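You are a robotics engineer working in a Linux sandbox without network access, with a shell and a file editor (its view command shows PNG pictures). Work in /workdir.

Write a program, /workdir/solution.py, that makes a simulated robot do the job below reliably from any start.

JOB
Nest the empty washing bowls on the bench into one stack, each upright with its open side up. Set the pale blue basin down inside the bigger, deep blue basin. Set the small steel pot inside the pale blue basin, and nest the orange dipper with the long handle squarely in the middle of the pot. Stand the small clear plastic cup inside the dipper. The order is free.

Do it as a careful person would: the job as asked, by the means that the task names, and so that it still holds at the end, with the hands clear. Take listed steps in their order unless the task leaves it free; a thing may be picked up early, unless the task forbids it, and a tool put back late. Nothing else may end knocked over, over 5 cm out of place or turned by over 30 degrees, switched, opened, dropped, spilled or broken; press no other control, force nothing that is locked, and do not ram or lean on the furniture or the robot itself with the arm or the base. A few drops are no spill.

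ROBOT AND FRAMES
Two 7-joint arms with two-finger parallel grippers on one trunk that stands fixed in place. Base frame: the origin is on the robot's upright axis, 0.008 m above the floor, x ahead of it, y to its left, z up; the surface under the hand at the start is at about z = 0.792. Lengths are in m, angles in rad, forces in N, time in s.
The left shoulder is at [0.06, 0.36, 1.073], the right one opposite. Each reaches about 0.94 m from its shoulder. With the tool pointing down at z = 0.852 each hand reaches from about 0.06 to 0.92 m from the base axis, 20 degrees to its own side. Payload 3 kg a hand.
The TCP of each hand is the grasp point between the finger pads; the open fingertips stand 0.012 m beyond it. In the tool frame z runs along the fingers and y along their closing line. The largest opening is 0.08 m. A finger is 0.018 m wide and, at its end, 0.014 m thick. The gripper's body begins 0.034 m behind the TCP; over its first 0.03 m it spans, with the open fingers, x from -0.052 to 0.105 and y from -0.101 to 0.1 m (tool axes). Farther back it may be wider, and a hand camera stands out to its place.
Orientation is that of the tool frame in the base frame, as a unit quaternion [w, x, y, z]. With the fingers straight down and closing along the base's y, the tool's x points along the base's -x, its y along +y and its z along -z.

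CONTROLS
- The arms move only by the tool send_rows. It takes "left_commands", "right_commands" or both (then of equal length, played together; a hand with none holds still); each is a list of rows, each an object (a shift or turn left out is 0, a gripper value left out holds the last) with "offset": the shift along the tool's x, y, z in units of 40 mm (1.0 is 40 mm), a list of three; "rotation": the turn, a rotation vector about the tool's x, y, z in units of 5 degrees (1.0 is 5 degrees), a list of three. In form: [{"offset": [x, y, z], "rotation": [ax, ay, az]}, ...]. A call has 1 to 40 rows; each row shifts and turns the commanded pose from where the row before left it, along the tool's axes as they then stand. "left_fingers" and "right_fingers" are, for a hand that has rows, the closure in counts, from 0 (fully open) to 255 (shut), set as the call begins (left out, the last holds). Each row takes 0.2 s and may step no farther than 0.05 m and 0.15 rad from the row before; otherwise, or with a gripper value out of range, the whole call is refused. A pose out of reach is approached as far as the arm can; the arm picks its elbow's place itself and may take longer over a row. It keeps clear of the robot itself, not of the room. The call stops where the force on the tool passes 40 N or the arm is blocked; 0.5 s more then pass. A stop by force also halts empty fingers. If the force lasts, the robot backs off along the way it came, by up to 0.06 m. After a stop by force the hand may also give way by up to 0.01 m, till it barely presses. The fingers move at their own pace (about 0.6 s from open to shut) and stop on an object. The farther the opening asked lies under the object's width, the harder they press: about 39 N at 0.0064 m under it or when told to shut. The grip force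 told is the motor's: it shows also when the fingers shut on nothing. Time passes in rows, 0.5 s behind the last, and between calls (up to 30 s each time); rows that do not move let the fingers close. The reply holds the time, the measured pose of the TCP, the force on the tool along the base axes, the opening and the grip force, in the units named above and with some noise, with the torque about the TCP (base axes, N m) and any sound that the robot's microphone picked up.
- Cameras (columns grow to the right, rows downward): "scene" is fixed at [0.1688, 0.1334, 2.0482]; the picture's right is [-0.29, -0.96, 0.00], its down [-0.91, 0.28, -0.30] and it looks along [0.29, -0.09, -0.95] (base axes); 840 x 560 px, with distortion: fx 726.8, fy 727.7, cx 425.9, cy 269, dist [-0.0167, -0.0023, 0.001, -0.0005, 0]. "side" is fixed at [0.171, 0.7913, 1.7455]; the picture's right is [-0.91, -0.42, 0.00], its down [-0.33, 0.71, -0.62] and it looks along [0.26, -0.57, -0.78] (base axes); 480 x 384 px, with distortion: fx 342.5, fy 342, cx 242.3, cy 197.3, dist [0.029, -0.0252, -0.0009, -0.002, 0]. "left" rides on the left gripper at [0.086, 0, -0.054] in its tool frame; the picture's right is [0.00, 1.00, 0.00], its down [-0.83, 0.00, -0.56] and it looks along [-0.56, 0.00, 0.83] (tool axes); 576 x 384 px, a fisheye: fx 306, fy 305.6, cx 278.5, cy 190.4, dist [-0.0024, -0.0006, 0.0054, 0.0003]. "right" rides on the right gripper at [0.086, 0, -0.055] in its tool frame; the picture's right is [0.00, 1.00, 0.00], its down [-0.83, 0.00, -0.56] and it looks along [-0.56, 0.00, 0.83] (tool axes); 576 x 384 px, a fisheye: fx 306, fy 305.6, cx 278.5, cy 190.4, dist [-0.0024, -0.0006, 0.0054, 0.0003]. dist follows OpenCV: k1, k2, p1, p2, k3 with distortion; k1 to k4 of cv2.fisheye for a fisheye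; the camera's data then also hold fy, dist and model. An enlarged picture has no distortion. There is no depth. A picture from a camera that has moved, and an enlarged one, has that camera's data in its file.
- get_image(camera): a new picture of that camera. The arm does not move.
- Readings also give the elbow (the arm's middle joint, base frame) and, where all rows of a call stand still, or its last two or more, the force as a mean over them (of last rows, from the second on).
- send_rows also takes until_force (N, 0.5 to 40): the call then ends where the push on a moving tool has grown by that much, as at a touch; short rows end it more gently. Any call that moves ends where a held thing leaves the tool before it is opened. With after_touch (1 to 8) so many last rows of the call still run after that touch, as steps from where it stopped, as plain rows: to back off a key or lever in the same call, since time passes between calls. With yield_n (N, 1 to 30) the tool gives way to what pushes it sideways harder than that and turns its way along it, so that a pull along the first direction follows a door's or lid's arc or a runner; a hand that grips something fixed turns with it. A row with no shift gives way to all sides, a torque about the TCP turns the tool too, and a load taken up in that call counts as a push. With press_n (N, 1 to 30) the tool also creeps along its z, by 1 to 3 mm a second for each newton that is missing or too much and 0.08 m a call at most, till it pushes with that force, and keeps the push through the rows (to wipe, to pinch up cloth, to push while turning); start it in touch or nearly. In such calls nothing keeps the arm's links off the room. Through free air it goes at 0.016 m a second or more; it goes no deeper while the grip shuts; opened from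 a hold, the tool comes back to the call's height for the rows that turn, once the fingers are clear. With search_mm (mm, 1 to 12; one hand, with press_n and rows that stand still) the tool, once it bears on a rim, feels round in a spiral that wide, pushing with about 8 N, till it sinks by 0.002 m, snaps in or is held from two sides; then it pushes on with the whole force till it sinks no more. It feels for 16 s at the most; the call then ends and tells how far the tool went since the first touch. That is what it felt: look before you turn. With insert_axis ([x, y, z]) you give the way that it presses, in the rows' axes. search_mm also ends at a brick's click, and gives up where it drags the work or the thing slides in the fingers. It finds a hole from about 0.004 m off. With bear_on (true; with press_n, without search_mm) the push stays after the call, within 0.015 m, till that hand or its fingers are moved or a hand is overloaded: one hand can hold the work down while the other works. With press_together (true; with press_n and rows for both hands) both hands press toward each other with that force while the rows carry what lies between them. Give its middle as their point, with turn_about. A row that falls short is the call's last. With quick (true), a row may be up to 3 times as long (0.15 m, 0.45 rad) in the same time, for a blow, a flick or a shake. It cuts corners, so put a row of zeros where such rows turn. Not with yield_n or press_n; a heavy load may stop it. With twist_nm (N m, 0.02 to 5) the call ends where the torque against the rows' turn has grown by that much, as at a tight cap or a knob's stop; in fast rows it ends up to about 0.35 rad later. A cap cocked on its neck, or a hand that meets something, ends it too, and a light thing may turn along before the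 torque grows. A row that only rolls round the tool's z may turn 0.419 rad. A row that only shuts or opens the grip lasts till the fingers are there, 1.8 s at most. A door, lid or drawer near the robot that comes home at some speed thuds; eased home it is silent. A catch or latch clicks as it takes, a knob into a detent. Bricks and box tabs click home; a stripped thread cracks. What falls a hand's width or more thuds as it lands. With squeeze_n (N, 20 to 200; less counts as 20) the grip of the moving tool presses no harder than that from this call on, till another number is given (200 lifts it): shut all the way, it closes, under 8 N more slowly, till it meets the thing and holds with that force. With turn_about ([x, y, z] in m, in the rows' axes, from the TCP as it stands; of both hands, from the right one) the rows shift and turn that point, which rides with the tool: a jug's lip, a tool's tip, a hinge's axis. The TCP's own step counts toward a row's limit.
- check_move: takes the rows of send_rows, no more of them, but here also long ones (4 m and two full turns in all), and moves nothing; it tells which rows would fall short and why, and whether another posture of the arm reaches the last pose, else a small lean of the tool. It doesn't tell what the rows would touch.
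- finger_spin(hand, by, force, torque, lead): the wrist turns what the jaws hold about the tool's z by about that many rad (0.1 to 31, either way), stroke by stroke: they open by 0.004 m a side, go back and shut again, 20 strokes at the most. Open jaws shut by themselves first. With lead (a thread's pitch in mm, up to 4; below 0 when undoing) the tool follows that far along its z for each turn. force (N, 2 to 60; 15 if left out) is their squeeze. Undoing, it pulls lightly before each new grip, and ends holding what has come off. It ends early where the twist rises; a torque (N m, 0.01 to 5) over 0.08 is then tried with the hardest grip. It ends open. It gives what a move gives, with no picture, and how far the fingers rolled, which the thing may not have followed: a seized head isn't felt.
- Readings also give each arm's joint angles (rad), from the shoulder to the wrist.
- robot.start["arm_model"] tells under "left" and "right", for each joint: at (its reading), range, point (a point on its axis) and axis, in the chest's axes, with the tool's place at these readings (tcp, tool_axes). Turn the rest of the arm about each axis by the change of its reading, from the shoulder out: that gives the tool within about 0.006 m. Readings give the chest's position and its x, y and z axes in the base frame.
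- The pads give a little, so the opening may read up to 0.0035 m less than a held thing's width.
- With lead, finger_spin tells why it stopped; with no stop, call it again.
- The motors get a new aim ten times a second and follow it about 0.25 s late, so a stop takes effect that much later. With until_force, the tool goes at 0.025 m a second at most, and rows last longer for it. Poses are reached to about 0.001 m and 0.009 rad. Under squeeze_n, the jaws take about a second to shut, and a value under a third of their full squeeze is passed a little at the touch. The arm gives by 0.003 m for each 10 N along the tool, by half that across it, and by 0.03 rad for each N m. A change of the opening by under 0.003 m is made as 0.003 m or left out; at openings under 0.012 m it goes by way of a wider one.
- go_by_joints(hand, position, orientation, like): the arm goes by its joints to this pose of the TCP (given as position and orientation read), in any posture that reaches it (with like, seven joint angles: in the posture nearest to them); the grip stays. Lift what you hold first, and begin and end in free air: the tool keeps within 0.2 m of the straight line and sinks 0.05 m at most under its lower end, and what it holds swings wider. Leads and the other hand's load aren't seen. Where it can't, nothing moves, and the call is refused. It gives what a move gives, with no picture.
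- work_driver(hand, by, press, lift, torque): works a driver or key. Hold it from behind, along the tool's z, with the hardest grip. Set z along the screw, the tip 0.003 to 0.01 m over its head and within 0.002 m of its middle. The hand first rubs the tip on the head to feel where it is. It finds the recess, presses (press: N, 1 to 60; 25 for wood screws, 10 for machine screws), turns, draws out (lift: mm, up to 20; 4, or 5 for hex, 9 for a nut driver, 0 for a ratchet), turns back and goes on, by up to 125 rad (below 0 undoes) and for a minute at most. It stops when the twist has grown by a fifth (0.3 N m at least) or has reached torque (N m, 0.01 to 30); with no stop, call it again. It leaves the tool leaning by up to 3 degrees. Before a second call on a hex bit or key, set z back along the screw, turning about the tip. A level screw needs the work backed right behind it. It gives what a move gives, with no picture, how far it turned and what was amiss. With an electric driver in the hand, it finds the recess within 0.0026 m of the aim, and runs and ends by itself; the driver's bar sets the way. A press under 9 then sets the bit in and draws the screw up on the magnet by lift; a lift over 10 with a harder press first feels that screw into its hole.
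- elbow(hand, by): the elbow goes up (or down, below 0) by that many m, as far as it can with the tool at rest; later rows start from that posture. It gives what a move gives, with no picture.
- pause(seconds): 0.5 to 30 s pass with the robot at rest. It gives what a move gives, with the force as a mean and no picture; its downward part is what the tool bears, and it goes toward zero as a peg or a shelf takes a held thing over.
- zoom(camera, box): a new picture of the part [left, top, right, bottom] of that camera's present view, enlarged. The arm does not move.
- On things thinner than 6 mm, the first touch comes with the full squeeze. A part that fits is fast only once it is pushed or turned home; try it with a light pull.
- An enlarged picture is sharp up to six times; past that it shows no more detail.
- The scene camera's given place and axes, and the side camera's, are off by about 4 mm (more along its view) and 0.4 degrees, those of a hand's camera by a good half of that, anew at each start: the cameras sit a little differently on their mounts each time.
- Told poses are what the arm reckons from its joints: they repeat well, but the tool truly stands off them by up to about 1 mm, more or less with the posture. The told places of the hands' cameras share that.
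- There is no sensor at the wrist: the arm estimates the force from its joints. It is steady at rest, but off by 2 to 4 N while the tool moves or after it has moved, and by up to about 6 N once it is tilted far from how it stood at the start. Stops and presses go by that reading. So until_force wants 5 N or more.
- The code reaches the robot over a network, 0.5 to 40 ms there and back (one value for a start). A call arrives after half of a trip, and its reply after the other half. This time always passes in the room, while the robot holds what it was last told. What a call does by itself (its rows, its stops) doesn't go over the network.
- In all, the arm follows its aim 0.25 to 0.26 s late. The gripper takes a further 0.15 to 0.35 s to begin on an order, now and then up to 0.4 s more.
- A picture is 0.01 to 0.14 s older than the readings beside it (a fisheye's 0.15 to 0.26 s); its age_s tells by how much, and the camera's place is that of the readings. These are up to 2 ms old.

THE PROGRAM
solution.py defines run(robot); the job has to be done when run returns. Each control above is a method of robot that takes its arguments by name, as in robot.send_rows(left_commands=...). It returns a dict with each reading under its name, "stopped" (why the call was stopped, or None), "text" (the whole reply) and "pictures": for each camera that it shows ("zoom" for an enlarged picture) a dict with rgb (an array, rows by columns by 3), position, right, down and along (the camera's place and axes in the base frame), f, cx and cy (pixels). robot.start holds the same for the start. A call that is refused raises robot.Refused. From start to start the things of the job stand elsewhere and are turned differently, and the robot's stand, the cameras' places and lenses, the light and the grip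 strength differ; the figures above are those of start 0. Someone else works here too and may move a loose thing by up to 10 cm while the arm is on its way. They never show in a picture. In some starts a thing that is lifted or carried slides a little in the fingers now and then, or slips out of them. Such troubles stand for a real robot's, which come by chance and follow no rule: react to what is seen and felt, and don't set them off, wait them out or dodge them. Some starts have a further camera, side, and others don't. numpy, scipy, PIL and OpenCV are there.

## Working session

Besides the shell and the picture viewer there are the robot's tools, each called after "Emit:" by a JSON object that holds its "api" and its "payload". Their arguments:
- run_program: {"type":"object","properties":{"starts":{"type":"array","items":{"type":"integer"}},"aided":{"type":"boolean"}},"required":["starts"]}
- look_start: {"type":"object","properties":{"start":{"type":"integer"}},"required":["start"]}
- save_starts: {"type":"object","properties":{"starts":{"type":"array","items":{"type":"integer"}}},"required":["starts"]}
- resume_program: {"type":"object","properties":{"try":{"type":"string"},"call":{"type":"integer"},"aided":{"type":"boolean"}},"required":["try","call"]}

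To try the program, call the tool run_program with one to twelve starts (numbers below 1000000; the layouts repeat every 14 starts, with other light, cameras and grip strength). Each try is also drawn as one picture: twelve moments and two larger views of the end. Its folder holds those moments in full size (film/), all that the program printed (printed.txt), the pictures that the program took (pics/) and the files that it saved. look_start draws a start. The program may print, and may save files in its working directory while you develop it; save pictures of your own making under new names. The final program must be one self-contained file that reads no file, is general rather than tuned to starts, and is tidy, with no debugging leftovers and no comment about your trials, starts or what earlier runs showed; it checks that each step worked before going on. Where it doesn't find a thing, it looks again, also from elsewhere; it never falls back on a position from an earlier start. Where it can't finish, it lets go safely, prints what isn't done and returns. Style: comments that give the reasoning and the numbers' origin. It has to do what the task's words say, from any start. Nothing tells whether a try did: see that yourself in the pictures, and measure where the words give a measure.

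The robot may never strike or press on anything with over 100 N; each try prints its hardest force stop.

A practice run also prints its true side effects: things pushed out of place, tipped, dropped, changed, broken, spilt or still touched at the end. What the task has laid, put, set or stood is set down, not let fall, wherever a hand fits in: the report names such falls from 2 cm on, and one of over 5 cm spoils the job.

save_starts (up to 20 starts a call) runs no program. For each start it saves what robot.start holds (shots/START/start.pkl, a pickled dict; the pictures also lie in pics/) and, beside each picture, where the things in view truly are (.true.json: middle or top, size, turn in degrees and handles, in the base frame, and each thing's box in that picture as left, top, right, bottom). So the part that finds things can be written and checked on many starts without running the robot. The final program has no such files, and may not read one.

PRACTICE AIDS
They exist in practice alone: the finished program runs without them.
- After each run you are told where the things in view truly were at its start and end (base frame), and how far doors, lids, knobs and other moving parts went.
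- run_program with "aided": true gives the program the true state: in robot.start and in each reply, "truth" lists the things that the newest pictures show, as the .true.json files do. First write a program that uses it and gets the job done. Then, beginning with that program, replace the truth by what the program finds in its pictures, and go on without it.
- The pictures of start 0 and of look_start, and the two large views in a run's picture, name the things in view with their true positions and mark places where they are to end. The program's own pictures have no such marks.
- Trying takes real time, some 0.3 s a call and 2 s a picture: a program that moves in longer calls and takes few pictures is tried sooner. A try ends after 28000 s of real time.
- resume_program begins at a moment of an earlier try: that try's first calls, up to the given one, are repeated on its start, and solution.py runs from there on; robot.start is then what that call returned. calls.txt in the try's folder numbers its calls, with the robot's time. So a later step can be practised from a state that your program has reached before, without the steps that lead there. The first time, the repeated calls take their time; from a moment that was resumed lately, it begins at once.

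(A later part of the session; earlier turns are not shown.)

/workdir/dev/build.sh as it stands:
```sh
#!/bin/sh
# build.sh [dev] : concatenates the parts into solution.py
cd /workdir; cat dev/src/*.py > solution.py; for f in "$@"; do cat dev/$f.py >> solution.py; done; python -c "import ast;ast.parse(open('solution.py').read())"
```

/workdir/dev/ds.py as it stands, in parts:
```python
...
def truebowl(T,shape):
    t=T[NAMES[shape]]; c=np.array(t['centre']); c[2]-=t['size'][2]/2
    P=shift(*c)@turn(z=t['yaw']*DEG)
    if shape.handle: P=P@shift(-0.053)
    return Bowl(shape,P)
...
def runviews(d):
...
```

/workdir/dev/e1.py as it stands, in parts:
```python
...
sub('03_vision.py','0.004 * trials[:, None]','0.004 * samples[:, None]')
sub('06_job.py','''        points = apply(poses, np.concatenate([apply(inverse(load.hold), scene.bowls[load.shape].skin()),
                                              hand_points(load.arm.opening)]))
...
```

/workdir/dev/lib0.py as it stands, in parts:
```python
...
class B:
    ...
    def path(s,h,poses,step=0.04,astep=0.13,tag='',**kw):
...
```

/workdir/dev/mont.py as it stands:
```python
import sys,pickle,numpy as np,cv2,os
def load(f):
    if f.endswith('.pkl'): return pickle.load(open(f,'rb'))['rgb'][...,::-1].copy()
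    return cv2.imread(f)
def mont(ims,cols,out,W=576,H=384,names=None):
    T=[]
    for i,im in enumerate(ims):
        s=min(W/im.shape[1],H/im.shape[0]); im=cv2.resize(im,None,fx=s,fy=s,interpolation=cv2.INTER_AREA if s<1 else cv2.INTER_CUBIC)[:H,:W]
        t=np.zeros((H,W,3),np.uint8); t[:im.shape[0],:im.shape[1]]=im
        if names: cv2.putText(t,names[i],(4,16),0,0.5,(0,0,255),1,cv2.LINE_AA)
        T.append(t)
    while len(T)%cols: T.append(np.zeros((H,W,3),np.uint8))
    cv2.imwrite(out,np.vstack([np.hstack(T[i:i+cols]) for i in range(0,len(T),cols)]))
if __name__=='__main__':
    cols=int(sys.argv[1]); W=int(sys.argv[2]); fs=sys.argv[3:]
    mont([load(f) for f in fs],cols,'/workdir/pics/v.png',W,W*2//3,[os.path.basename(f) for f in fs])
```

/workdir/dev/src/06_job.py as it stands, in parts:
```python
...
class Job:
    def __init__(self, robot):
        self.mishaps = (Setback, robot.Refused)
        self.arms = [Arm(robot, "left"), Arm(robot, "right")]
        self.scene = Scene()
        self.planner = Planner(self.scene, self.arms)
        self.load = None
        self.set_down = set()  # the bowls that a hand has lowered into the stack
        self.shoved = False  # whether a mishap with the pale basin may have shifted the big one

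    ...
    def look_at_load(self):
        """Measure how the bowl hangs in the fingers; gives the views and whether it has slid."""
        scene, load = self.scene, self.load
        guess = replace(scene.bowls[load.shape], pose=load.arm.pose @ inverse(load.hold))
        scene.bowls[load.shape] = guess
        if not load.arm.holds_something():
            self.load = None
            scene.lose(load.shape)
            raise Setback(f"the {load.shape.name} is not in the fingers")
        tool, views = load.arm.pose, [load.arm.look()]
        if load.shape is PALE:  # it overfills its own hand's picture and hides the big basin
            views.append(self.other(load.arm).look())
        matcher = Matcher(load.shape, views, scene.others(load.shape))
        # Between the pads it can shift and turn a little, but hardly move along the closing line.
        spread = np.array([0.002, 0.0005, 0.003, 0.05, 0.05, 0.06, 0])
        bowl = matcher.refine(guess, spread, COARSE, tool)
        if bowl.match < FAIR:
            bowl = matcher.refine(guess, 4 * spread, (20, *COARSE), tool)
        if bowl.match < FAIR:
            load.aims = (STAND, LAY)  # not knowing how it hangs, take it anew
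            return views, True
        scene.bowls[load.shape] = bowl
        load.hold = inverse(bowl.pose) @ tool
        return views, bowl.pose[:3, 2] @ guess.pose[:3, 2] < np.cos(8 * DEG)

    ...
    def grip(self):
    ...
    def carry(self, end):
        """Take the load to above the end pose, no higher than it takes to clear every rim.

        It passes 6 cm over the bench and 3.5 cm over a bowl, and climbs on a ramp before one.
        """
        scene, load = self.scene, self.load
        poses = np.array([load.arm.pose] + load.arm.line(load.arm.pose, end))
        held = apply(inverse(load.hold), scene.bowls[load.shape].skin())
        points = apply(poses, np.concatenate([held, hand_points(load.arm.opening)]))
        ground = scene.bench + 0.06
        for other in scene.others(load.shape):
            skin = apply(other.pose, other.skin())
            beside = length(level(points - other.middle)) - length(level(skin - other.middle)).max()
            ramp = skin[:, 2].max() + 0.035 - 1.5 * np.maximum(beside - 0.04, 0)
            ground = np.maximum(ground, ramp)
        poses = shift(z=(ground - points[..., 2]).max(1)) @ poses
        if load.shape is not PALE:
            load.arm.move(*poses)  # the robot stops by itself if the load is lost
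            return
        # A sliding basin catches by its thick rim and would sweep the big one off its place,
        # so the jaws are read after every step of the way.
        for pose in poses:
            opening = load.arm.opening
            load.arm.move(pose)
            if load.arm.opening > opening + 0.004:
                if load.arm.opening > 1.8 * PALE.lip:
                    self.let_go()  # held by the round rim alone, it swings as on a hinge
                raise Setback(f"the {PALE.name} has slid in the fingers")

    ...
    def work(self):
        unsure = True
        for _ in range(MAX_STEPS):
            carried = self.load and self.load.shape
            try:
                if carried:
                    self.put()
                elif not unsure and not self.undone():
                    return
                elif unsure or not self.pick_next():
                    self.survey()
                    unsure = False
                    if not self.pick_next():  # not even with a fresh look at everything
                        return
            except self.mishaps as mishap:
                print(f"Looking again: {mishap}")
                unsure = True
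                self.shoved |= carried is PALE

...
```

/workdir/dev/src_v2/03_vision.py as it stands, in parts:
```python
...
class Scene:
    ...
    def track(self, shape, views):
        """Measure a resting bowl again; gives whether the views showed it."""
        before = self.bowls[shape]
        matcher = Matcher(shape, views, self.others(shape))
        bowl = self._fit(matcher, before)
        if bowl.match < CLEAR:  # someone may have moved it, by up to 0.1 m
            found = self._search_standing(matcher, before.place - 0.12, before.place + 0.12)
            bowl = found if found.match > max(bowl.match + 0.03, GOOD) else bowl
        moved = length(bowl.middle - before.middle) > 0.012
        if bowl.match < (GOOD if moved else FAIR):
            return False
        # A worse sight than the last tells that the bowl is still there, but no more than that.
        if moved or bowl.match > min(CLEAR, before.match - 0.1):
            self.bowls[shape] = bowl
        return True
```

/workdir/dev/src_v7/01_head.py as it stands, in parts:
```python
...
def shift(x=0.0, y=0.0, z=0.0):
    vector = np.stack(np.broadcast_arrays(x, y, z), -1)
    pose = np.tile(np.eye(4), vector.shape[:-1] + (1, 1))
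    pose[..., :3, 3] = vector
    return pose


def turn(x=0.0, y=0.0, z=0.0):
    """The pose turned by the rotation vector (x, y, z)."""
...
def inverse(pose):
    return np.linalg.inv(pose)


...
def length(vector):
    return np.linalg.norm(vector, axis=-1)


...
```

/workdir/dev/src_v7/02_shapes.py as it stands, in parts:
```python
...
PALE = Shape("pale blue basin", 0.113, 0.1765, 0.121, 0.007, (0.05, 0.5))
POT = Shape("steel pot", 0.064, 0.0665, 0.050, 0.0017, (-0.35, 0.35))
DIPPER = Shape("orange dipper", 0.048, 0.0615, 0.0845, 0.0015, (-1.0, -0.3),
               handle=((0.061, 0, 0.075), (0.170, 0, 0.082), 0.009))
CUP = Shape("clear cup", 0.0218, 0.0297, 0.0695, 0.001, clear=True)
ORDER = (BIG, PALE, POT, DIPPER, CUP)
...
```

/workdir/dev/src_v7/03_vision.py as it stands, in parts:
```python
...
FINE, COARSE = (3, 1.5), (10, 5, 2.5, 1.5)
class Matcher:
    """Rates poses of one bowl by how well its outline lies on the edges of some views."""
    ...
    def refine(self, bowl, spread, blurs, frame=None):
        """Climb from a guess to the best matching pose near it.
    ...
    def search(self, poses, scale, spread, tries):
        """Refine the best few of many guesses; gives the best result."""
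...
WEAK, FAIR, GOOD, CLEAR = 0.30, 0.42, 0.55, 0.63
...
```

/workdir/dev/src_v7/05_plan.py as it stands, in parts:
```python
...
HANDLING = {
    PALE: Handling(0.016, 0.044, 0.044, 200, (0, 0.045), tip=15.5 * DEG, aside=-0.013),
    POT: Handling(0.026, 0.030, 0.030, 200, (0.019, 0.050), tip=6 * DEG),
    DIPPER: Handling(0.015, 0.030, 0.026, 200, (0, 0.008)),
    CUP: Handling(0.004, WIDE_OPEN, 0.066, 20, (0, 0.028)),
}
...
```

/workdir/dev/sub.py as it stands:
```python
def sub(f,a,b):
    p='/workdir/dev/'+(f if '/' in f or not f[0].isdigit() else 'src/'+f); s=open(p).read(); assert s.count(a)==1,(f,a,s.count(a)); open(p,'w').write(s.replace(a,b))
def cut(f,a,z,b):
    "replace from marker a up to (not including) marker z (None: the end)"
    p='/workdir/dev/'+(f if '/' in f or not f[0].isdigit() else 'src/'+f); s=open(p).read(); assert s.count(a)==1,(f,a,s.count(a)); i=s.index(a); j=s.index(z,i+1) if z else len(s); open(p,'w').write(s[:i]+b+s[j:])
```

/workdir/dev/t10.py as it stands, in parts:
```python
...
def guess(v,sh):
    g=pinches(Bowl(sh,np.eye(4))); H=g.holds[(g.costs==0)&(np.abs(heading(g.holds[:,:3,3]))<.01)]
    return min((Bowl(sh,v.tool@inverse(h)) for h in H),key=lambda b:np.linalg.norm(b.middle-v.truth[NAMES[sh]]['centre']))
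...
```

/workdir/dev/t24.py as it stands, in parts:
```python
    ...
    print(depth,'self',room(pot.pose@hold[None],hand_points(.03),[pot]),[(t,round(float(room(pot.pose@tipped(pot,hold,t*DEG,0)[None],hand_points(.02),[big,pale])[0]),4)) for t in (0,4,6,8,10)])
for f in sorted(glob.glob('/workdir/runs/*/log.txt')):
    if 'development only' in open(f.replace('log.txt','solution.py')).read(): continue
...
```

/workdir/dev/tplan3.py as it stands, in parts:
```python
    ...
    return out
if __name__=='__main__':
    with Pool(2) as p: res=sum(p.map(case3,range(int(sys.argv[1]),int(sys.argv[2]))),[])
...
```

View /tmp/a.png

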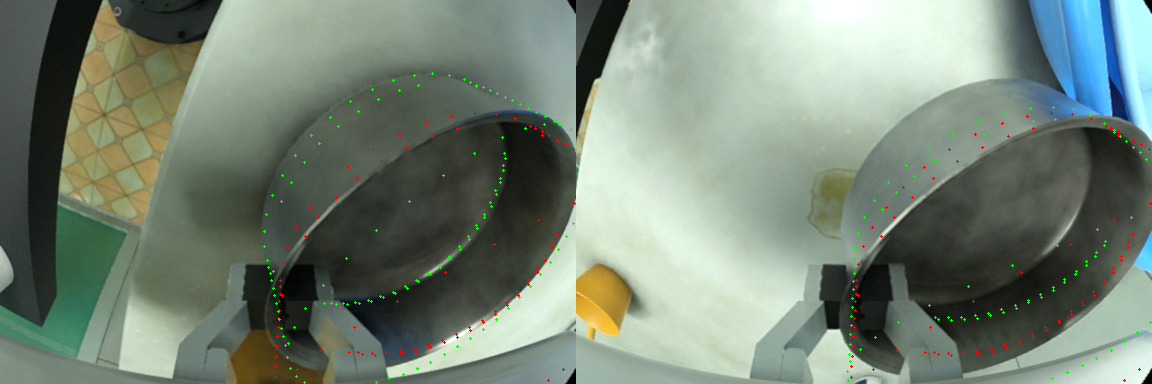

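```bash
cd /workdir/dev && cat > t26.py <<'EOF'
from ds import *
import re,collections
from multiprocessing import Pool
SP=np.array([0.002, 0.0005, 0.003, 0.05, 0.05, 0.06, 0])
def one(d):
    L=open(d+'/log.txt').read().split('\n'); out=[]; V=None; seen=collections.Counter()
    for i,l in enumerate(L):
        m=re.match(r'\s+look_at_load (steel|orange|clear).* truetilt [012] ',l)
        if not m or ' pic ' not in L[i-1]: continue
        sh={'steel':POT,'orange':DIPPER,'clear':CUP}[m.group(1)]; seen[sh]+=1
        if seen[sh]>2: continue
        if V is None: V=runviews(d)
        n=int(L[i-1].split()[0][1:]); v=V[n]; T=v.tool
        sc=float(re.search(r' s (\S+)',l).group(1))
        b=replace(truebowl(v.truth,sh),scale=sc); M=Matcher(sh,[v],[truebowl(v.truth,s) for s in ORDER if s is not sh])
        ref=M.refine(b,SP,FINE,T); row={}
        for s in (-.02,-.01,0,.006,.012,.02):   # the guess lies s deeper in the hand than the truth
            g=replace(ref,pose=T@shift(z=-s)@turn(.03,.02,0)@inverse(T)@ref.pose)
            f=M.refine(g,SP,COARSE,T); row[s]=(f.match,length(f.middle-ref.middle))
        f=M.refine(ref,4*SP,(20,*COARSE),T); row['w']=(f.match,length(f.middle-ref.middle))
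        out.append((sh.name,d[-13:],n,ref.match,row))
    return out
if __name__=='__main__':
    D=[os.path.dirname(f) for f in sorted(glob.glob('/workdir/runs/0[34]*/log.txt'))][-44:]
    with Pool(2) as p: R=sum(p.map(one,D),[])
    pickle.dump(R,open('/tmp/t26.pkl','wb'))
    for sh in (POT,DIPPER,CUP):
        r=[x for x in R if x[0]==sh.name]; print(sh.name,len(r),'true match pct',np.percentile([x[3] for x in r],[0,5,25,50]).round(2))
        for s in r[0][4]:
            bad=[(x[4][s][0],x[4][s][0]-x[3]) for x in r if x[4][s][1]>.005]
            print('  ',s,'wrong',len(bad),'max match, max lead',np.max(bad,0).round(2) if bad else '')
EOF
pkill -f tplan3; cat /tmp/tplan3.txt; OMP_NUM_THREADS=1 timeout 575 python t26.py
```

```text
Counter({('stand', 'clear cup'): 20, ('stand', 'orange dipper'): 3, ('LOOP', 'clear cup'): 1})
LOOP clear cup 295 big blue basin [ 0.547 -0.243] [0.851 0.244]
steel pot 48 true match pct [0.55 0.55 0.58 0.6 ]
   -0.02 wrong 17 max match, max lead [ 0.6  -0.01]
   -0.01 wrong 0 max match, max lead 
   0 wrong 0 max match, max lead 
   0.006 wrong 0 max match, max lead 
   0.012 wrong 0 max match, max lead 
   0.02 wrong 1 max match, max lead [0.56 0.01]
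   w wrong 0 max match, max lead 
orange dipper 46 true match pct [0.53 0.55 0.62 0.66]
   -0.02 wrong 7 max match, max lead [ 0.51 -0.16]
   -0.01 wrong 1 max match, max lead [ 0.43 -0.15]
   0 wrong 0 max match, max lead 
   0.006 wrong 0 max match, max lead 
   0.012 wrong 0 max match, max lead 
   0.02 wrong 29 max match, max lead [ 0.5  -0.18]
   w wrong 3 max match, max lead [ 0.42 -0.16]
clear cup 44 true match pct [0.68 0.69 0.72 0.74]
   -0.02 wrong 2 max match, max lead [ 0.53 -0.18]
   -0.01 wrong 0 max match, max lead 
   0 wrong 0 max match, max lead 
   0.006 wrong 0 max match, max lead 
   0.012 wrong 0 max match, max lead 
   0.02 wrong 41 max match, max lead [ 0.56 -0.16]
   w wrong 0 max match, max lead 
```

```bash
cd /workdir/dev && python - <<'EOF'
from sub import *
cut('06_job.py','''        if bowl.match < FAIR:
            bowl = matcher.refine(guess, 4 * spread''','''        if bowl.match < FAIR:
            load.aims''','''        if bowl.match < CLEAR:
            # It may have slid toward the fingertips. A fit finds it from 12 mm off; from farther
            # it may take the rim for the foot and still match fairly, so more guesses are tried.
            guesses = [replace(guess, pose=shift(*slide * tool[:3, 2]) @ guess.pose)
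                       for slide in (0.012, 0.024)]
            fits = [matcher.refine(each, spread, COARSE, tool) for each in guesses]
            fits.append(matcher.refine(guess, 4 * spread, (20, *COARSE), tool))
            best = max(fits, key=lambda fit: fit.match)
            bowl = best if best.match > bowl.match + 0.03 else bowl
''')
sub('06_job.py','''        It passes 6 cm over the bench and 3.5 cm over a bowl, and climbs on a ramp before one.
        """
        scene, load = self.scene, self.load
''','''        It passes 6 cm over the bench and climbs on a ramp before a bowl. There it keeps 3.5 cm over
        the rim's middle line, even if it should slide in the fingers by the whole depth of the grip.
        """
        scene, load = self.scene, self.load
        margin = 0.035 + (0 if load.shape is PALE else HANDLING[load.shape].depth)
''')
sub('06_job.py','skin[:, 2].max() + 0.035 - 1.5','skin[:, 2].max() + margin - 1.5')
sub('06_job.py',"the rim's middle line, even if it should slide in the fingers by the whole depth of the grip.","the rim's middle line, even if it slides in the fingers by the whole depth of the grip.")
sub('06_job.py','self.shoved |= carried is PALE','self.shoved |= carried is not None')
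sub('06_job.py','whether a mishap with the pale basin may have shifted the big one','whether a mishap with a load may have shifted the big basin')
EOF
cd ..; dev/build.sh; cd dev; python replay.py 054_start234 105 105 new | tail -6 | cut -c1-420; cd ..; grep -v "s [a-z_]*$" runs/054_start23[05]/calls.txt runs/054_start229/calls.txt | cut -c1-200;  cd dev; python replay.py 054_start235 175 118 2>&1 | tail -52 | cut -c1-110 | head -42
```

```text
pale blue basin [0.542 0.356 0.808] [0. 0. 1.] 0.985 0.74
steel pot [0.557 0.378 1.026] [-0. -0.  1.] 0.978 0.57
orange dipper [ 0.388 -0.209  0.802] [0. 0. 1.] 0.992 0.71
clear cup [0.325 0.711 0.802] [0. 0. 1.] 0.966 0.69
0.8024729011973175
[ 0.329 -0.084  0.885] 120; [ 0.329 -0.084  0.915] 120; [ 0.329 -0.084  0.946] 120; [ 0.329 -0.084  0.976] 120; [ 0.329 -0.084  1.007] 120; [ 0.344 -0.053  1.009] 122; [ 0.351 -0.037  1.036] 123; [ 0.359 -0.022  1.063] 124; [ 0.366 -0.006  1.07 ] 125; [0.373 0.01  1.078] 126; [0.388 0.041 1.077] 128; [0.403 0.072 1.076] 131; [0.418 0.103 1.076] 133; [0.433 0.135 1.075] 135; [0.448 0.166 1.074] 137; [0.463 0.197 1.073
# 118 left 11 [0.659 0.226 1.079] yaw 175
# 119 left 4 [0.659 0.226 1.079] yaw 175
# 120 real left [0.659 0.224 1.078] yaw 175 z [-0.259  0.028 -0.966]
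# 122 left 5 [0.673 0.385 1.079] yaw 175
# 123 real left [0.674 0.384 1.078] yaw 175 z [-0.256  0.022 -0.966]
# 126 left 4 [0.674 0.384 1.078] yaw 175
# 127 left 8 [0.577 0.646 1.079] yaw 150
# 128 real left [0.577 0.647 1.078] yaw 150 z [-0.001 -0.003 -1.   ]
# 130 left 12 [0.576 0.644 0.913] yaw 150
# 131 real left [0.576 0.644 0.913] yaw 150 z [-0.001 -0.003 -1.   ]
# 133 left 1 [0.576 0.644 0.913] yaw 150
Looking again: the clear cup is not where it was
# 134 left 12 [0.576 0.644 1.079] yaw 150
# 135 left 6 [0.45  0.55  1.184] yaw 180
# 136 real left [0.451 0.55  1.184] yaw -180 z [-0.267 -0.005 -0.964]
# 138 left 12 [0.45  0.15  1.184] yaw -180
# 139 real left [0.45  0.15  1.185] yaw 180 z [-0.257 -0.005 -0.966]
# 141 left 14 [0.36  0.58  1.149] yaw 110
# 143 right 14 [ 0.45  -0.55   1.184] yaw 180
# 144 real right [ 0.45  -0.55   1.183] yaw -180 z [-0.254 -0.002 -0.967]
# 146 right 12 [ 0.45  -0.15   1.184] yaw 180
# 147 real right [ 0.449 -0.15   1.183] yaw -180 z [-0.263 -0.003 -0.965]
# 149 right 14 [ 0.36  -0.58   1.149] yaw -110
# 152 left 4 [0.36  0.58  1.149] yaw 110
# 153 left 6 [0.547 0.577 1.079] yaw 105
# 154 real left [0.545 0.577 1.08 ] yaw 105 z [ 0.043 -0.172 -0.984]
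# 156 left 12 [0.547 0.574 0.913] yaw 105
# 157 real left [0.549 0.574 0.914] yaw 105 z [ 0.043 -0.172 -0.984]
# 159 left 1 [0.548 0.575 0.913] yaw 105
# 160 left 13 [0.55  0.566 0.864] yaw 105
# 161 left 4 [0.55  0.566 0.864] yaw 105
# 162 left 3 [0.55  0.566 0.894] yaw 105
# 163 real left [0.55  0.565 0.893] yaw 105 z [ 0.041 -0.163 -0.986]
# 166 left 14 [0.668 0.306 1.065] yaw 104
# 167 real left [0.667 0.305 1.064] yaw 105 z [ 0.044 -0.166 -0.985]
# 169 left 12 [0.667 0.307 0.896] yaw 105
# 170 left 7 [0.667 0.307 0.872] yaw 105
# 171 left 4 [0.667 0.307 0.872] yaw 105
# 172 left 15 [0.667 0.307 1.079] yaw 105
# 173 left 12 [0.659 0.226 1.079] yaw 175
# 174 real left [0.658 0.226 1.079] yaw 175 z [-0.261  0.025 -0.965]
# 176 left 5 [0.673 0.386 1.079] yaw 175
```

```bash
cd /workdir && for r in 054_start235 053_start221 054_start230 053_start216; do echo $r; awk '{d=$2-p; p=$2; if($4=="send_rows") printf "%.1f ",d; else if($4=="get_image") printf "|%s ",$1; else if($4!="pause") printf "%s ",substr($4,1,1)}' runs/$r/calls.txt; echo; done
```

```text
054_start235
3.0 g 2.5 |5 3.0 |8 3.6 g 3.4 |13 3.0 |16 10.7 g c 1.9 5.2 |23 2.8 |26 1.2 3.2 1.9 1.2 |32 |34 c 1.1 1.1 1.7 1.6 0.7 0.9 0.9 1.5 0.8 1.5 0.7 0.9 0.8 |50 |52 3.4 2.0 1.3 3.2 1.3 3.1 3.0 1.9 |62 1.6 |65 c 2.2 3.5 |70 3.8 |73 1.3 3.1 1.8 1.3 |79 c 4.0 |83 3.7 1.9 1.1 2.2 4.9 1.7 2.2 |92 1.6 |95 c 2.0 4.9 |100 3.5 |103 1.3 3.2 1.8 1.1 |109 c 5.4 |113 3.0 |116 1.3 4.0 1.0 1.8 3.5 2.8 1.9 |125 1.6 |128 c 1.3 2.2 |133 3.2 |136 1.7 3.0 1.9 |141 3.2 |144 3.7 g 3.4 |149 3.0 |152 9.1 g c 1.4 2.6 |159 4.1 |162 1.2 3.2 1.8 1.4 1.1 |169 c 3.3 |173 3.6 1.7 1.1 1.5 3.7 3.2 |181 1.6 |184 5.6 g 
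053_start221
2.9 g 3.0 |5 3.8 |8 3.5 g 3.3 |13 3.0 |16 10.3 g c 2.3 5.0 |23 2.8 |26 1.2 3.1 1.9 1.9 |32 |34 c 1.1 0.9 0.9 0.7 0.7 0.7 0.9 0.7 0.9 0.7 0.9 |48 |50 3.0 2.7 1.3 3.1 1.3 2.9 2.5 1.7 |60 1.6 |63 c 2.1 3.5 |68 3.8 |71 1.1 3.1 1.8 1.0 |77 c 3.9 |81 3.5 2.1 1.2 2.8 3.9 1.9 2.1 |90 1.6 |93 c 1.7 4.9 |98 3.3 |101 1.2 3.1 1.7 1.1 |107 c 5.4 |111 2.8 |114 1.2 4.0 1.0 1.7 3.5 2.8 1.9 |123 1.6 |126 c 1.3 2.4 |131 3.1 |134 1.1 3.5 2.1 2.0 |140 c 3.5 |144 3.4 1.7 1.0 1.5 3.5 2.5 |152 1.6 |155 5.6 g 
054_start230
3.1 g 2.3 |5 3.0 |8 3.5 g 3.3 |13 2.9 |16 10.5 g c 2.1 4.9 |23 2.8 |26 1.1 3.2 2.3 1.1 |32 |34 c 1.4 1.1 0.7 0.7 0.7 0.7 0.8 0.7 0.7 0.7 0.7 |48 |50 3.2 1.9 1.3 3.2 1.4 2.9 1.9 1.7 |60 1.6 |63 c 2.2 3.5 |68 3.8 |71 1.1 3.2 1.9 1.1 |77 c 3.9 |81 3.2 2.3 0.9 2.8 3.9 2.6 2.1 |90 3.0 |93 3.4 g 3.3 |98 3.0 |101 c 1.9 2.4 |106 3.2 |109 1.3 3.1 1.9 1.2 |115 c 5.3 |119 2.7 |122 1.2 4.1 1.1 1.7 4.2 2.9 2.9 |131 1.6 |134 9.1 g c 1.4 2.5 |141 3.2 |144 1.2 3.2 2.3 1.1 |150 c 4.4 |154 3.5 2.0 1.0 1.7 3.5 1.4 |162 1.6 |165 6.0 g 
053_start216
3.1 g 2.5 |5 2.9 |8 3.4 g 3.3 |13 3.0 |16 10.0 g c 1.7 4.9 |23 2.8 |26 1.1 3.2 1.9 1.1 |32 |34 c 1.1 1.1 0.7 0.7 0.7 0.7 0.7 0.7 0.7 0.8 0.7 |48 |50 3.2 1.7 1.3 3.4 1.3 2.9 2.1 1.7 |60 1.5 |63 c 1.9 3.6 |68 3.7 |71 1.1 3.1 1.9 1.1 |77 c 4.1 |81 3.5 2.1 1.2 1.7 3.9 2.0 1.7 |90 1.5 |93 c 1.9 4.9 |98 3.2 |101 1.2 3.1 1.7 1.1 |107 c 5.8 |111 3.5 |114 1.3 4.1 1.0 1.7 3.5 2.5 2.1 |123 1.6 |126 c 1.3 3.0 |131 3.3 |134 1.2 3.1 2.5 1.3 |140 c 4.3 |144 3.5 2.0 1.1 1.6 3.6 1.9 |152 2.3 |155 5.5 g 
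```

```bash
cd /workdir && dev/build.sh && awk 'length>100' solution.py; cp -r dev/src dev/src_v8
```

```text
(no output)
```

Emit:
{"api": "run_program", "payload": {"starts": [236,237,238,239,240,241,242,243,244,245,246,247]}}

```text
start 236: the program ran to its end; ended at 247 s after 156 calls; force stops 0; side effects: none; picture: runs/055_start236/film.png
truly, at the start (base frame, m): pale blue basin middle [0.613, -0.168, 0.872], turned -89.0 degrees; big blue basin middle [0.578, 0.301, 0.895], turned -89.0 degrees; steel pot middle [0.391, -0.021, 0.832], turned -89.0 degrees; orange water dipper middle [0.394, -0.304, 0.852], turned -89.0 degrees; clear dosing cup middle [0.473, 0.616, 0.841], turned 61.0 degrees; green spout cap middle [0.836, -0.296, 1.037], turned -99.0 degrees
truly, at the end (base frame, m): pale blue basin middle [0.578, 0.304, 0.876], turned -25.0 degrees; big blue basin middle [0.578, 0.301, 0.895], turned -89.0 degrees; steel pot middle [0.594, 0.326, 0.84], turned -71.0 degrees; orange water dipper middle [0.572, 0.277, 0.864], turned -112.0 degrees; clear dosing cup middle [0.588, 0.332, 0.857], turned 63.0 degrees; sponge middle [0.588, -0.618, 0.822]; crumpled tissue middle [0.576, 0.718, 0.812], its own corners [[0.584, 0.665, 0.83], [0.567, 0.643, 0.806], [0.58, 0.791, 0.806], [0.587, 0.788, 0.832]], 29% lying open
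truly, parts that move: green bench drawer slides from 0 (shut) to 330 (open) mm: 0 at the start, 0 to 0 on the way, 0 at the end; yellow bench drawer slides from 0 (shut) to 330 (open) mm: 0 at the start, 0 to 0 on the way, 0 at the end

start 237: the program ran to its end; ended at 259 s after 163 calls; force stops 0; side effects: none; picture: runs/055_start237/film.png
truly, at the start (base frame, m): pale blue basin middle [0.593, -0.216, 0.865], turned -94.0 degrees; big blue basin middle [0.598, 0.255, 0.888], turned -94.0 degrees; steel pot middle [0.385, -0.05, 0.825], turned -94.0 degrees; orange water dipper middle [0.472, -0.502, 0.845], turned -21.0 degrees; clear dosing cup middle [0.429, 0.694, 0.834], turned -141.0 degrees; green spout cap middle [0.805, -0.362, 1.03], turned -104.0 degrees
truly, at the end (base frame, m): pale blue basin middle [0.602, 0.264, 0.868], turned -62.0 degrees; big blue basin middle [0.598, 0.255, 0.888], turned -94.0 degrees; steel pot middle [0.62, 0.284, 0.833], turned -74.0 degrees; orange water dipper middle [0.577, 0.252, 0.857], turned -142.0 degrees; clear dosing cup middle [0.619, 0.285, 0.85], turned -144.0 degrees; sponge middle [0.529, -0.662, 0.815]
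truly, parts that move: green bench drawer slides from 0 (shut) to 330 (open) mm: 0 at the start, 0 to 0 on the way, 0 at the end; blue bench drawer slides from 0 (shut) to 330 (open) mm: 0 at the start, 0 to 0 on the way, 0 at the end; yellow bench drawer slides from 0 (shut) to 330 (open) mm: 0 at the start, 0 to 0 on the way, 0 at the end

start 238: the program ran to its end; ended at 245 s after 155 calls; force stops 0; side effects: none; picture: runs/055_start238/film.png
truly, at the start (base frame, m): pale blue basin middle [0.619, -0.2, 0.857], turned -88.0 degrees; big blue basin middle [0.57, 0.268, 0.881], turned -88.0 degrees; steel pot middle [0.393, -0.059, 0.818], turned -88.0 degrees; orange water dipper middle [0.404, -0.342, 0.838], turned -88.0 degrees; clear dosing cup middle [0.375, 0.569, 0.827], turned 25.0 degrees; green spout cap middle [0.846, -0.321, 1.023], turned -98.0 degrees; toilet roll middle [0.916, 0.107, 1.5], turned -99.0 degrees; conditioner bottle middle [0.876, 0.246, 1.556], turned -89.0 degrees
truly, at the end (base frame, m): pale blue basin middle [0.575, 0.272, 0.861], turned -28.0 degrees; big blue basin middle [0.57, 0.268, 0.881], turned -88.0 degrees; steel pot middle [0.592, 0.294, 0.826], turned -85.0 degrees; orange water dipper middle [0.572, 0.244, 0.85], turned -112.0 degrees; clear dosing cup middle [0.59, 0.294, 0.843], turned 28.0 degrees; crumpled tissue middle [0.554, 0.723, 0.798], its own corners [[0.564, 0.67, 0.816], [0.548, 0.648, 0.792], [0.556, 0.797, 0.792], [0.563, 0.794, 0.818]], 29% lying open; sponge middle [0.607, -0.651, 0.808]
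truly, parts that move: green bench drawer slides from 0 (shut) to 330 (open) mm: 0 at the start, 0 to 0 on the way, 0 at the end; blue bench drawer slides from 0 (shut) to 330 (open) mm: 0 at the start, 0 to 0 on the way, 0 at the end; yellow bench drawer slides from 0 (shut) to 330 (open) mm: 0 at the start, 0 to 0 on the way, 0 at the end

start 239: the program ran to its end; ended at 265 s after 164 calls; force stops 0; side effects: none; picture: runs/055_start239/film.png
truly, at the start (base frame, m): pale blue basin middle [0.65, -0.328, 0.868], turned -95.0 degrees; big blue basin middle [0.737, 0.189, 0.891], turned -4.0 degrees; steel pot middle [0.445, -0.158, 0.828], turned -95.0 degrees; orange water dipper middle [0.419, -0.44, 0.848], turned -95.0 degrees; clear dosing cup middle [0.64, 0.562, 0.837], turned 118.0 degrees; green spout cap middle [0.859, -0.478, 1.033], turned -105.0 degrees
truly, at the end (base frame, m): pale blue basin middle [0.744, 0.189, 0.872], turned -62.0 degrees; big blue basin middle [0.737, 0.189, 0.891], turned -4.0 degrees; steel pot middle [0.766, 0.205, 0.836], turned -93.0 degrees; orange water dipper middle [0.723, 0.175, 0.86], turned -143.0 degrees; clear dosing cup middle [0.765, 0.208, 0.853], turned 134.0 degrees; sponge middle [0.579, -0.773, 0.818]
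truly, parts that move: green bench drawer slides from 0 (shut) to 330 (open) mm: 0 at the start, 0 to 0 on the way, 0 at the end; yellow bench drawer slides from 0 (shut) to 330 (open) mm: 0 at the start, 0 to 0 on the way, 0 at the end; blue bench drawer slides from 0 (shut) to 330 (open) mm: 0 at the start, 0 to 0 on the way, 0 at the end

start 240: the program ran to its end; ended at 290 s after 184 calls; force stops 0; side effects: none; picture: runs/055_start240/film.png
truly, at the start (base frame, m): pale blue basin middle [0.646, -0.243, 0.862], turned -85.0 degrees; big blue basin middle [0.573, 0.222, 0.885], turned -85.0 degrees; steel pot middle [0.413, -0.114, 0.822], turned -85.0 degrees; orange water dipper middle [0.44, -0.397, 0.842], turned -85.0 degrees; clear dosing cup middle [0.471, 0.654, 0.831], turned 90.0 degrees; green spout cap middle [0.88, -0.352, 1.027], turned -95.0 degrees; toilet roll middle [0.916, 0.201, 1.504], turned -96.0 degrees; toilet roll middle [0.927, 0.07, 1.504], turned -85.0 degrees; conditioner bottle middle [0.869, 0.337, 1.554], turned -86.0 degrees
truly, at the end (base frame, m): pale blue basin middle [0.567, 0.22, 0.866], turned -36.0 degrees; big blue basin middle [0.573, 0.222, 0.885], turned -85.0 degrees; steel pot middle [0.584, 0.24, 0.83], turned -85.0 degrees; orange water dipper middle [0.542, 0.207, 0.854], turned -141.0 degrees; clear dosing cup middle [0.583, 0.241, 0.847], turned 87.0 degrees; crumpled tissue middle [0.522, 0.797, 0.803], its own corners [[0.534, 0.745, 0.82], [0.519, 0.721, 0.796], [0.52, 0.871, 0.796], [0.527, 0.868, 0.822]], 29% lying open
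truly, parts that move: yellow bench drawer slides from 0 (shut) to 330 (open) mm: 0 at the start, 0 to 0 on the way, 0 at the end; green bench drawer slides from 0 (shut) to 330 (open) mm: 0 at the start, 0 to 0 on the way, 0 at the end
Looking again: the orange dipper has been moved

start 241: the program ran to its end; ended at 304 s after 189 calls; force stops 0; side effects: none; picture: runs/055_start241/film.png
truly, at the start (base frame, m): pale blue basin middle [0.65, -0.141, 0.856], turned -86.0 degrees; big blue basin middle [0.526, 0.369, 0.879], turned -1.0 degrees; steel pot middle [0.419, -0.008, 0.817], turned -86.0 degrees; orange water dipper middle [0.441, -0.291, 0.837], turned -86.0 degrees; clear dosing cup middle [0.304, 0.786, 0.826], turned 54.0 degrees; green spout cap middle [0.881, -0.253, 1.022], turned -96.0 degrees; body wash bottle middle [0.921, -0.099, 1.536], turned -84.0 degrees
truly, at the end (base frame, m): pale blue basin middle [0.532, 0.375, 0.86], turned -93.0 degrees; big blue basin middle [0.526, 0.369, 0.879], turned -1.0 degrees; steel pot middle [0.549, 0.398, 0.825], turned -83.0 degrees; orange water dipper middle [0.526, 0.349, 0.849], turned -115.0 degrees; clear dosing cup middle [0.547, 0.397, 0.842], turned 50.0 degrees; crumpled tissue middle [0.552, 0.774, 0.797], its own corners [[0.564, 0.721, 0.815], [0.548, 0.698, 0.791], [0.551, 0.848, 0.791], [0.558, 0.845, 0.817]], 29% lying open; sponge middle [0.654, -0.592, 0.807]
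truly, parts that move: spray bottle trigger turns from 0 (shut) to 20 (open) degrees: -0 at the start, -0 to -0 on the way, -0 at the end; green bench drawer slides from 0 (shut) to 330 (open) mm: 0 at the start, 0 to 0 on the way, 0 at the end; blue bench drawer slides from 0 (shut) to 330 (open) mm: 0 at the start, 0 to 0 on the way, 0 at the end; yellow bench drawer slides from 0 (shut) to 330 (open) mm: 0 at the start, 0 to 0 on the way, 0 at the end
Looking again: the orange dipper is not where it was

start 242: the program ran to its end; ended at 256 s after 161 calls; force stops 0; side effects: none; picture: runs/055_start242/film.png
truly, at the start (base frame, m): pale blue basin middle [0.597, -0.215, 0.858], turned -94.0 degrees; big blue basin middle [0.597, 0.256, 0.881], turned -94.0 degrees; steel pot middle [0.387, -0.051, 0.818], turned -94.0 degrees; orange water dipper middle [0.368, -0.543, 0.839], turned -136.0 degrees; clear dosing cup middle [0.489, 0.722, 0.828], turned 30.0 degrees; green spout cap middle [0.81, -0.359, 1.024], turned -104.0 degrees; washing-up liquid middle [0.81, -0.359, 0.905], turned -104.0 degrees; spray bottle trigger middle [0.929, -0.182, 1.018], turned to -0.0 degrees (shut 0.0, open 20.0)
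truly, at the end (base frame, m): pale blue basin middle [0.6, 0.255, 0.862], turned -51.0 degrees; big blue basin middle [0.597, 0.256, 0.881], turned -94.0 degrees; steel pot middle [0.62, 0.277, 0.826], turned -92.0 degrees; orange water dipper middle [0.577, 0.245, 0.851], turned -142.0 degrees; clear dosing cup middle [0.618, 0.278, 0.844], turned 45.0 degrees; sponge middle [0.538, -0.662, 0.809]; crumpled tissue middle [0.624, 0.632, 0.799], its own corners [[0.628, 0.578, 0.817], [0.61, 0.558, 0.793], [0.634, 0.705, 0.793], [0.64, 0.702, 0.819]], 29% lying open
truly, parts that move: spray bottle trigger turns from 0 (shut) to 20 (open) degrees: -0 at the start, -0 to -0 on the way, -0 at the end; green bench drawer slides from 0 (shut) to 330 (open) mm: 0 at the start, 0 to 0 on the way, 0 at the end; blue bench drawer slides from 0 (shut) to 330 (open) mm: 0 at the start, 0 to 0 on the way, 0 at the end; yellow bench drawer slides from 0 (shut) to 330 (open) mm: 0 at the start, 0 to 0 on the way, 0 at the end

start 243: the program ran to its end; ended at 255 s after 164 calls; force stops 0; side effects: none; picture: runs/055_start243/film.png
truly, at the start (base frame, m): pale blue basin middle [0.593, -0.323, 0.874], turned -96.0 degrees; big blue basin middle [0.615, 0.148, 0.897], turned -96.0 degrees; steel pot middle [0.391, -0.149, 0.834], turned -96.0 degrees; orange water dipper middle [0.359, -0.431, 0.854], turned -96.0 degrees; clear dosing cup middle [0.558, 0.479, 0.843], turned -52.0 degrees; green spout cap middle [0.799, -0.477, 1.039], turned -106.0 degrees; body wash bottle middle [0.858, -0.419, 1.563], turned -96.0 degrees; cream cleaner middle [0.844, -0.538, 1.575], turned -97.0 degrees
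truly, at the end (base frame, m): pale blue basin middle [0.616, 0.153, 0.878], turned -80.0 degrees; big blue basin middle [0.615, 0.148, 0.897], turned -96.0 degrees; steel pot middle [0.637, 0.174, 0.842], turned -91.0 degrees; orange water dipper middle [0.597, 0.145, 0.866], turned -140.0 degrees; clear dosing cup middle [0.637, 0.18, 0.859], turned -52.0 degrees; sponge middle [0.512, -0.767, 0.824]

start 244: the program ran to its end; ended at 375 s after 223 calls; force stops 0; side effects: none; picture: runs/055_start244/film.png
truly, at the start (base frame, m): pale blue basin middle [0.619, -0.177, 0.872], turned -86.0 degrees; big blue basin middle [0.556, 0.29, 0.895], turned -86.0 degrees; steel pot middle [0.389, -0.043, 0.832], turned -86.0 degrees; orange water dipper middle [0.409, -0.325, 0.852], turned -86.0 degrees; clear dosing cup middle [0.427, 0.758, 0.841], turned -58.0 degrees; green spout cap middle [0.85, -0.291, 1.037], turned -96.0 degrees; washing-up liquid middle [0.85, -0.291, 0.919], turned -96.0 degrees; conditioner bottle middle [0.865, 0.256, 1.56], turned -88.0 degrees; toilet roll middle [0.909, 0.119, 1.512], turned -98.0 degrees; spray bottle trigger middle [0.944, -0.1, 1.031], turned to -0.0 degrees (shut 0.0, open 20.0); cream cleaner middle [0.856, 0.383, 1.565], turned -83.0 degrees
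truly, at the end (base frame, m): pale blue basin middle [0.555, 0.293, 0.876], turned -24.0 degrees; big blue basin middle [0.556, 0.29, 0.895], turned -86.0 degrees; steel pot middle [0.573, 0.312, 0.84], turned -87.0 degrees; orange water dipper middle [0.547, 0.265, 0.864], turned -117.0 degrees; clear dosing cup middle [0.57, 0.312, 0.857], turned -56.0 degrees; crumpled tissue middle [0.529, 0.724, 0.813], its own corners [[0.54, 0.672, 0.83], [0.524, 0.649, 0.806], [0.528, 0.798, 0.806], [0.535, 0.795, 0.832]], 29% lying open; sponge middle [0.621, -0.628, 0.822]
truly, parts that move: spray bottle trigger turns from 0 (shut) to 20 (open) degrees: -0 at the start, -0 to -0 on the way, -0 at the end; green bench drawer slides from 0 (shut) to 330 (open) mm: 0 at the start, 0 to 0 on the way, 0 at the end; blue bench drawer slides from 0 (shut) to 330 (open) mm: 0 at the start, 0 to 0 on the way, 0 at the end; yellow bench drawer slides from 0 (shut) to 330 (open) mm: 0 at the start, 0 to 0 on the way, 0 at the end
Looking again: the steel pot is not where it was
Looking again: the left hand did not arrive: stopped in row 3 (left hand): the held thing left the tool; the commanded pose is now the measured one
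Looking again: the orange dipper is not in the fingers

start 245: the program ran to its end; ended at 417 s after 241 calls; force stops 0; side effects: none; picture: runs/055_start245/film.png
truly, at the start (base frame, m): pale blue basin middle [0.64, -0.316, 0.868], turned -87.0 degrees; big blue basin middle [0.588, 0.152, 0.891], turned -87.0 degrees; steel pot middle [0.413, -0.177, 0.828], turned -87.0 degrees; orange water dipper middle [0.426, -0.46, 0.848], turned -87.0 degrees; clear dosing cup middle [0.532, 0.498, 0.837], turned 132.0 degrees
truly, at the end (base frame, m): pale blue basin middle [0.592, 0.157, 0.871], turned -64.0 degrees; big blue basin middle [0.588, 0.154, 0.891], turned -87.0 degrees; steel pot middle [0.614, 0.178, 0.836], turned -88.0 degrees; orange water dipper middle [0.575, 0.149, 0.86], turned -140.0 degrees; clear dosing cup middle [0.615, 0.184, 0.853], turned 130.0 degrees; crumpled tissue middle [0.564, 0.73, 0.808], its own corners [[0.573, 0.677, 0.826], [0.557, 0.654, 0.802], [0.565, 0.803, 0.802], [0.572, 0.801, 0.828]], 29% lying open
truly, parts that move: yellow bench drawer slides from 0 (shut) to 330 (open) mm: 0 at the start, 0 to 0 on the way, 0 at the end
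Looking again: the pale blue basin has slid in the fingers
Looking again: the pale blue basin has slid in the fingers

start 246: the program ran to its end; ended at 255 s after 161 calls; force stops 0; side effects: none; picture: runs/055_start246/film.png
truly, at the start (base frame, m): pale blue basin middle [0.61, -0.215, 0.862], turned -88.0 degrees; big blue basin middle [0.567, 0.254, 0.885], turned -88.0 degrees; steel pot middle [0.386, -0.072, 0.823], turned -88.0 degrees; orange water dipper middle [0.394, -0.355, 0.843], turned -88.0 degrees; clear dosing cup middle [0.49, 0.669, 0.832], turned 25.0 degrees; green spout cap middle [0.835, -0.339, 1.028], turned -98.0 degrees
truly, at the end (base frame, m): pale blue basin middle [0.569, 0.256, 0.866], turned -29.0 degrees; big blue basin middle [0.567, 0.254, 0.885], turned -88.0 degrees; steel pot middle [0.587, 0.277, 0.831], turned -86.0 degrees; orange water dipper middle [0.548, 0.242, 0.855], turned -138.0 degrees; clear dosing cup middle [0.585, 0.279, 0.848], turned 25.0 degrees; crumpled tissue middle [0.557, 0.694, 0.803], its own corners [[0.566, 0.641, 0.821], [0.55, 0.619, 0.797], [0.56, 0.768, 0.797], [0.566, 0.765, 0.823]], 29% lying open; sponge middle [0.592, -0.666, 0.813]
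truly, parts that move: green bench drawer slides from 0 (shut) to 330 (open) mm: 0 at the start, 0 to 0 on the way, 0 at the end; yellow bench drawer slides from 0 (shut) to 330 (open) mm: 0 at the start, 0 to 0 on the way, 0 at the end

start 247: the program ran to its end; ended at 248 s after 156 calls; force stops 0; side effects: none; picture: runs/055_start247/film.png
truly, at the start (base frame, m): pale blue basin middle [0.609, -0.209, 0.865], turned -91.0 degrees; big blue basin middle [0.587, 0.262, 0.888], turned -91.0 degrees; steel pot middle [0.332, -0.068, 0.825], turned -1.0 degrees; orange water dipper middle [0.387, -0.338, 0.845], turned -91.0 degrees; clear dosing cup middle [0.427, 0.679, 0.834], turned -127.0 degrees; green spout cap middle [0.829, -0.342, 1.03], turned -101.0 degrees
truly, at the end (base frame, m): pale blue basin middle [0.589, 0.26, 0.868], turned -31.0 degrees; big blue basin middle [0.587, 0.262, 0.888], turned -91.0 degrees; steel pot middle [0.607, 0.279, 0.833], turned -3.0 degrees; orange water dipper middle [0.585, 0.233, 0.857], turned -113.0 degrees; clear dosing cup middle [0.604, 0.281, 0.85], turned -122.0 degrees; sponge middle [0.571, -0.658, 0.815]; crumpled tissue middle [0.597, 0.684, 0.805], its own corners [[0.604, 0.631, 0.823], [0.587, 0.609, 0.799], [0.603, 0.758, 0.799], [0.61, 0.754, 0.825]], 29% lying open
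truly, parts that move: green bench drawer slides from 0 (shut) to 330 (open) mm: 0 at the start, 0 to 0 on the way, 0 at the end; blue bench drawer slides from 0 (shut) to 330 (open) mm: 0 at the start, 0 to 0 on the way, 0 at the end; yellow bench drawer slides from 0 (shut) to 330 (open) mm: 0 at the start, 0 to 0 on the way, 0 at the end
```

```bash
cd /workdir && python - <<'EOF'
import glob,cv2,numpy as np
T=[]
for d in sorted(glob.glob('runs/055_start*')):
    f=sorted(glob.glob(d+'/pics/*.png'))[-1]
    im=cv2.resize(cv2.imread(f),(300,200)); cv2.putText(im,d[-3:],(6,24),0,.8,(0,255,255),2); T.append(im)
cv2.imwrite('/tmp/ends.png',np.vstack([np.hstack(T[i:i+4]) for i in range(0,12,4)]))
D={236:((.594,.326),(.572,.277,-112)),237:((.62,.284),(.577,.252,-142)),238:((.592,.294),(.572,.244,-112)),239:((.766,.205),(.723,.175,-143)),
240:((.584,.24),(.542,.207,-141)),241:((.549,.398),(.526,.349,-115)),242:((.62,.277),(.577,.245,-142)),243:((.637,.174),(.597,.145,-140)),
244:((.573,.312),(.547,.265,-117)),245:((.614,.178),(.575,.149,-140)),246:((.587,.277),(.548,.242,-138)),247:((.607,.279),(.585,.233,-113))}
print('dipper axis off pot axis, mm:',{k:round(1000*np.linalg.norm(np.array(d[:2])-.053*np.array([np.cos(np.radians(d[2])),np.sin(np.radians(d[2]))])-po)) for k,(po,d) in D.items()})
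EOF
cmp solution.py runs/055_start247/solution.py && echo same; grep -n -i "open(\|pickle\|truth\|_spy\|trial" solution.py
```

```text
dipper axis off pot axis, mm: {236: 2, 237: 1, 238: 1, 239: 2, 240: 1, 241: 1, 242: 1, 243: 5, 244: 2, 245: 5, 246: 1, 247: 3}
same
```

View /tmp/ends.png

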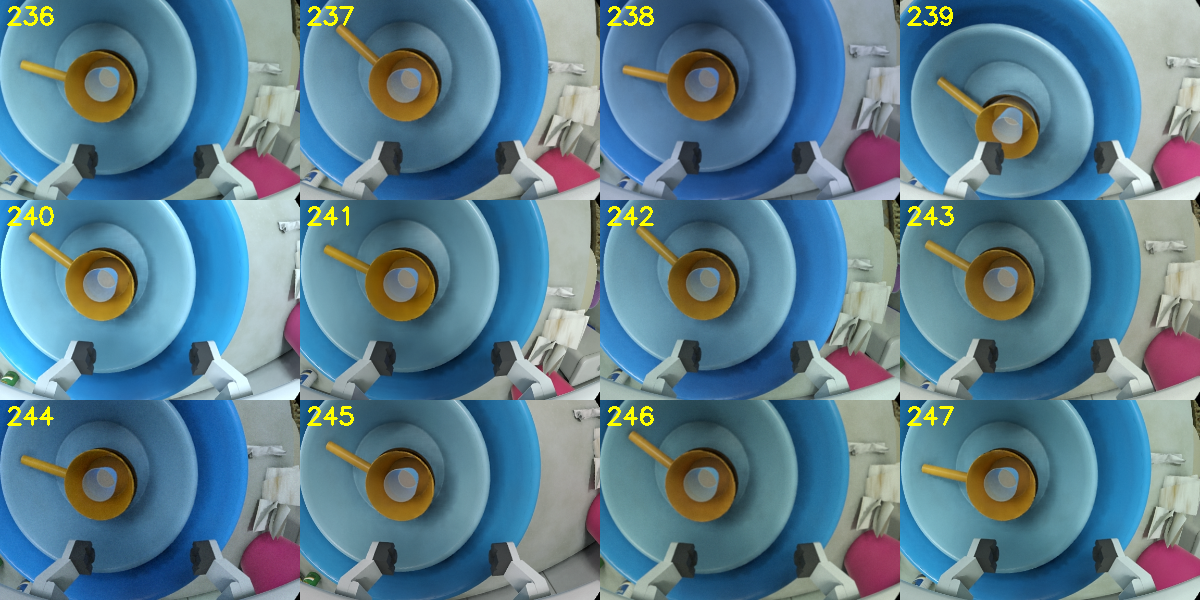

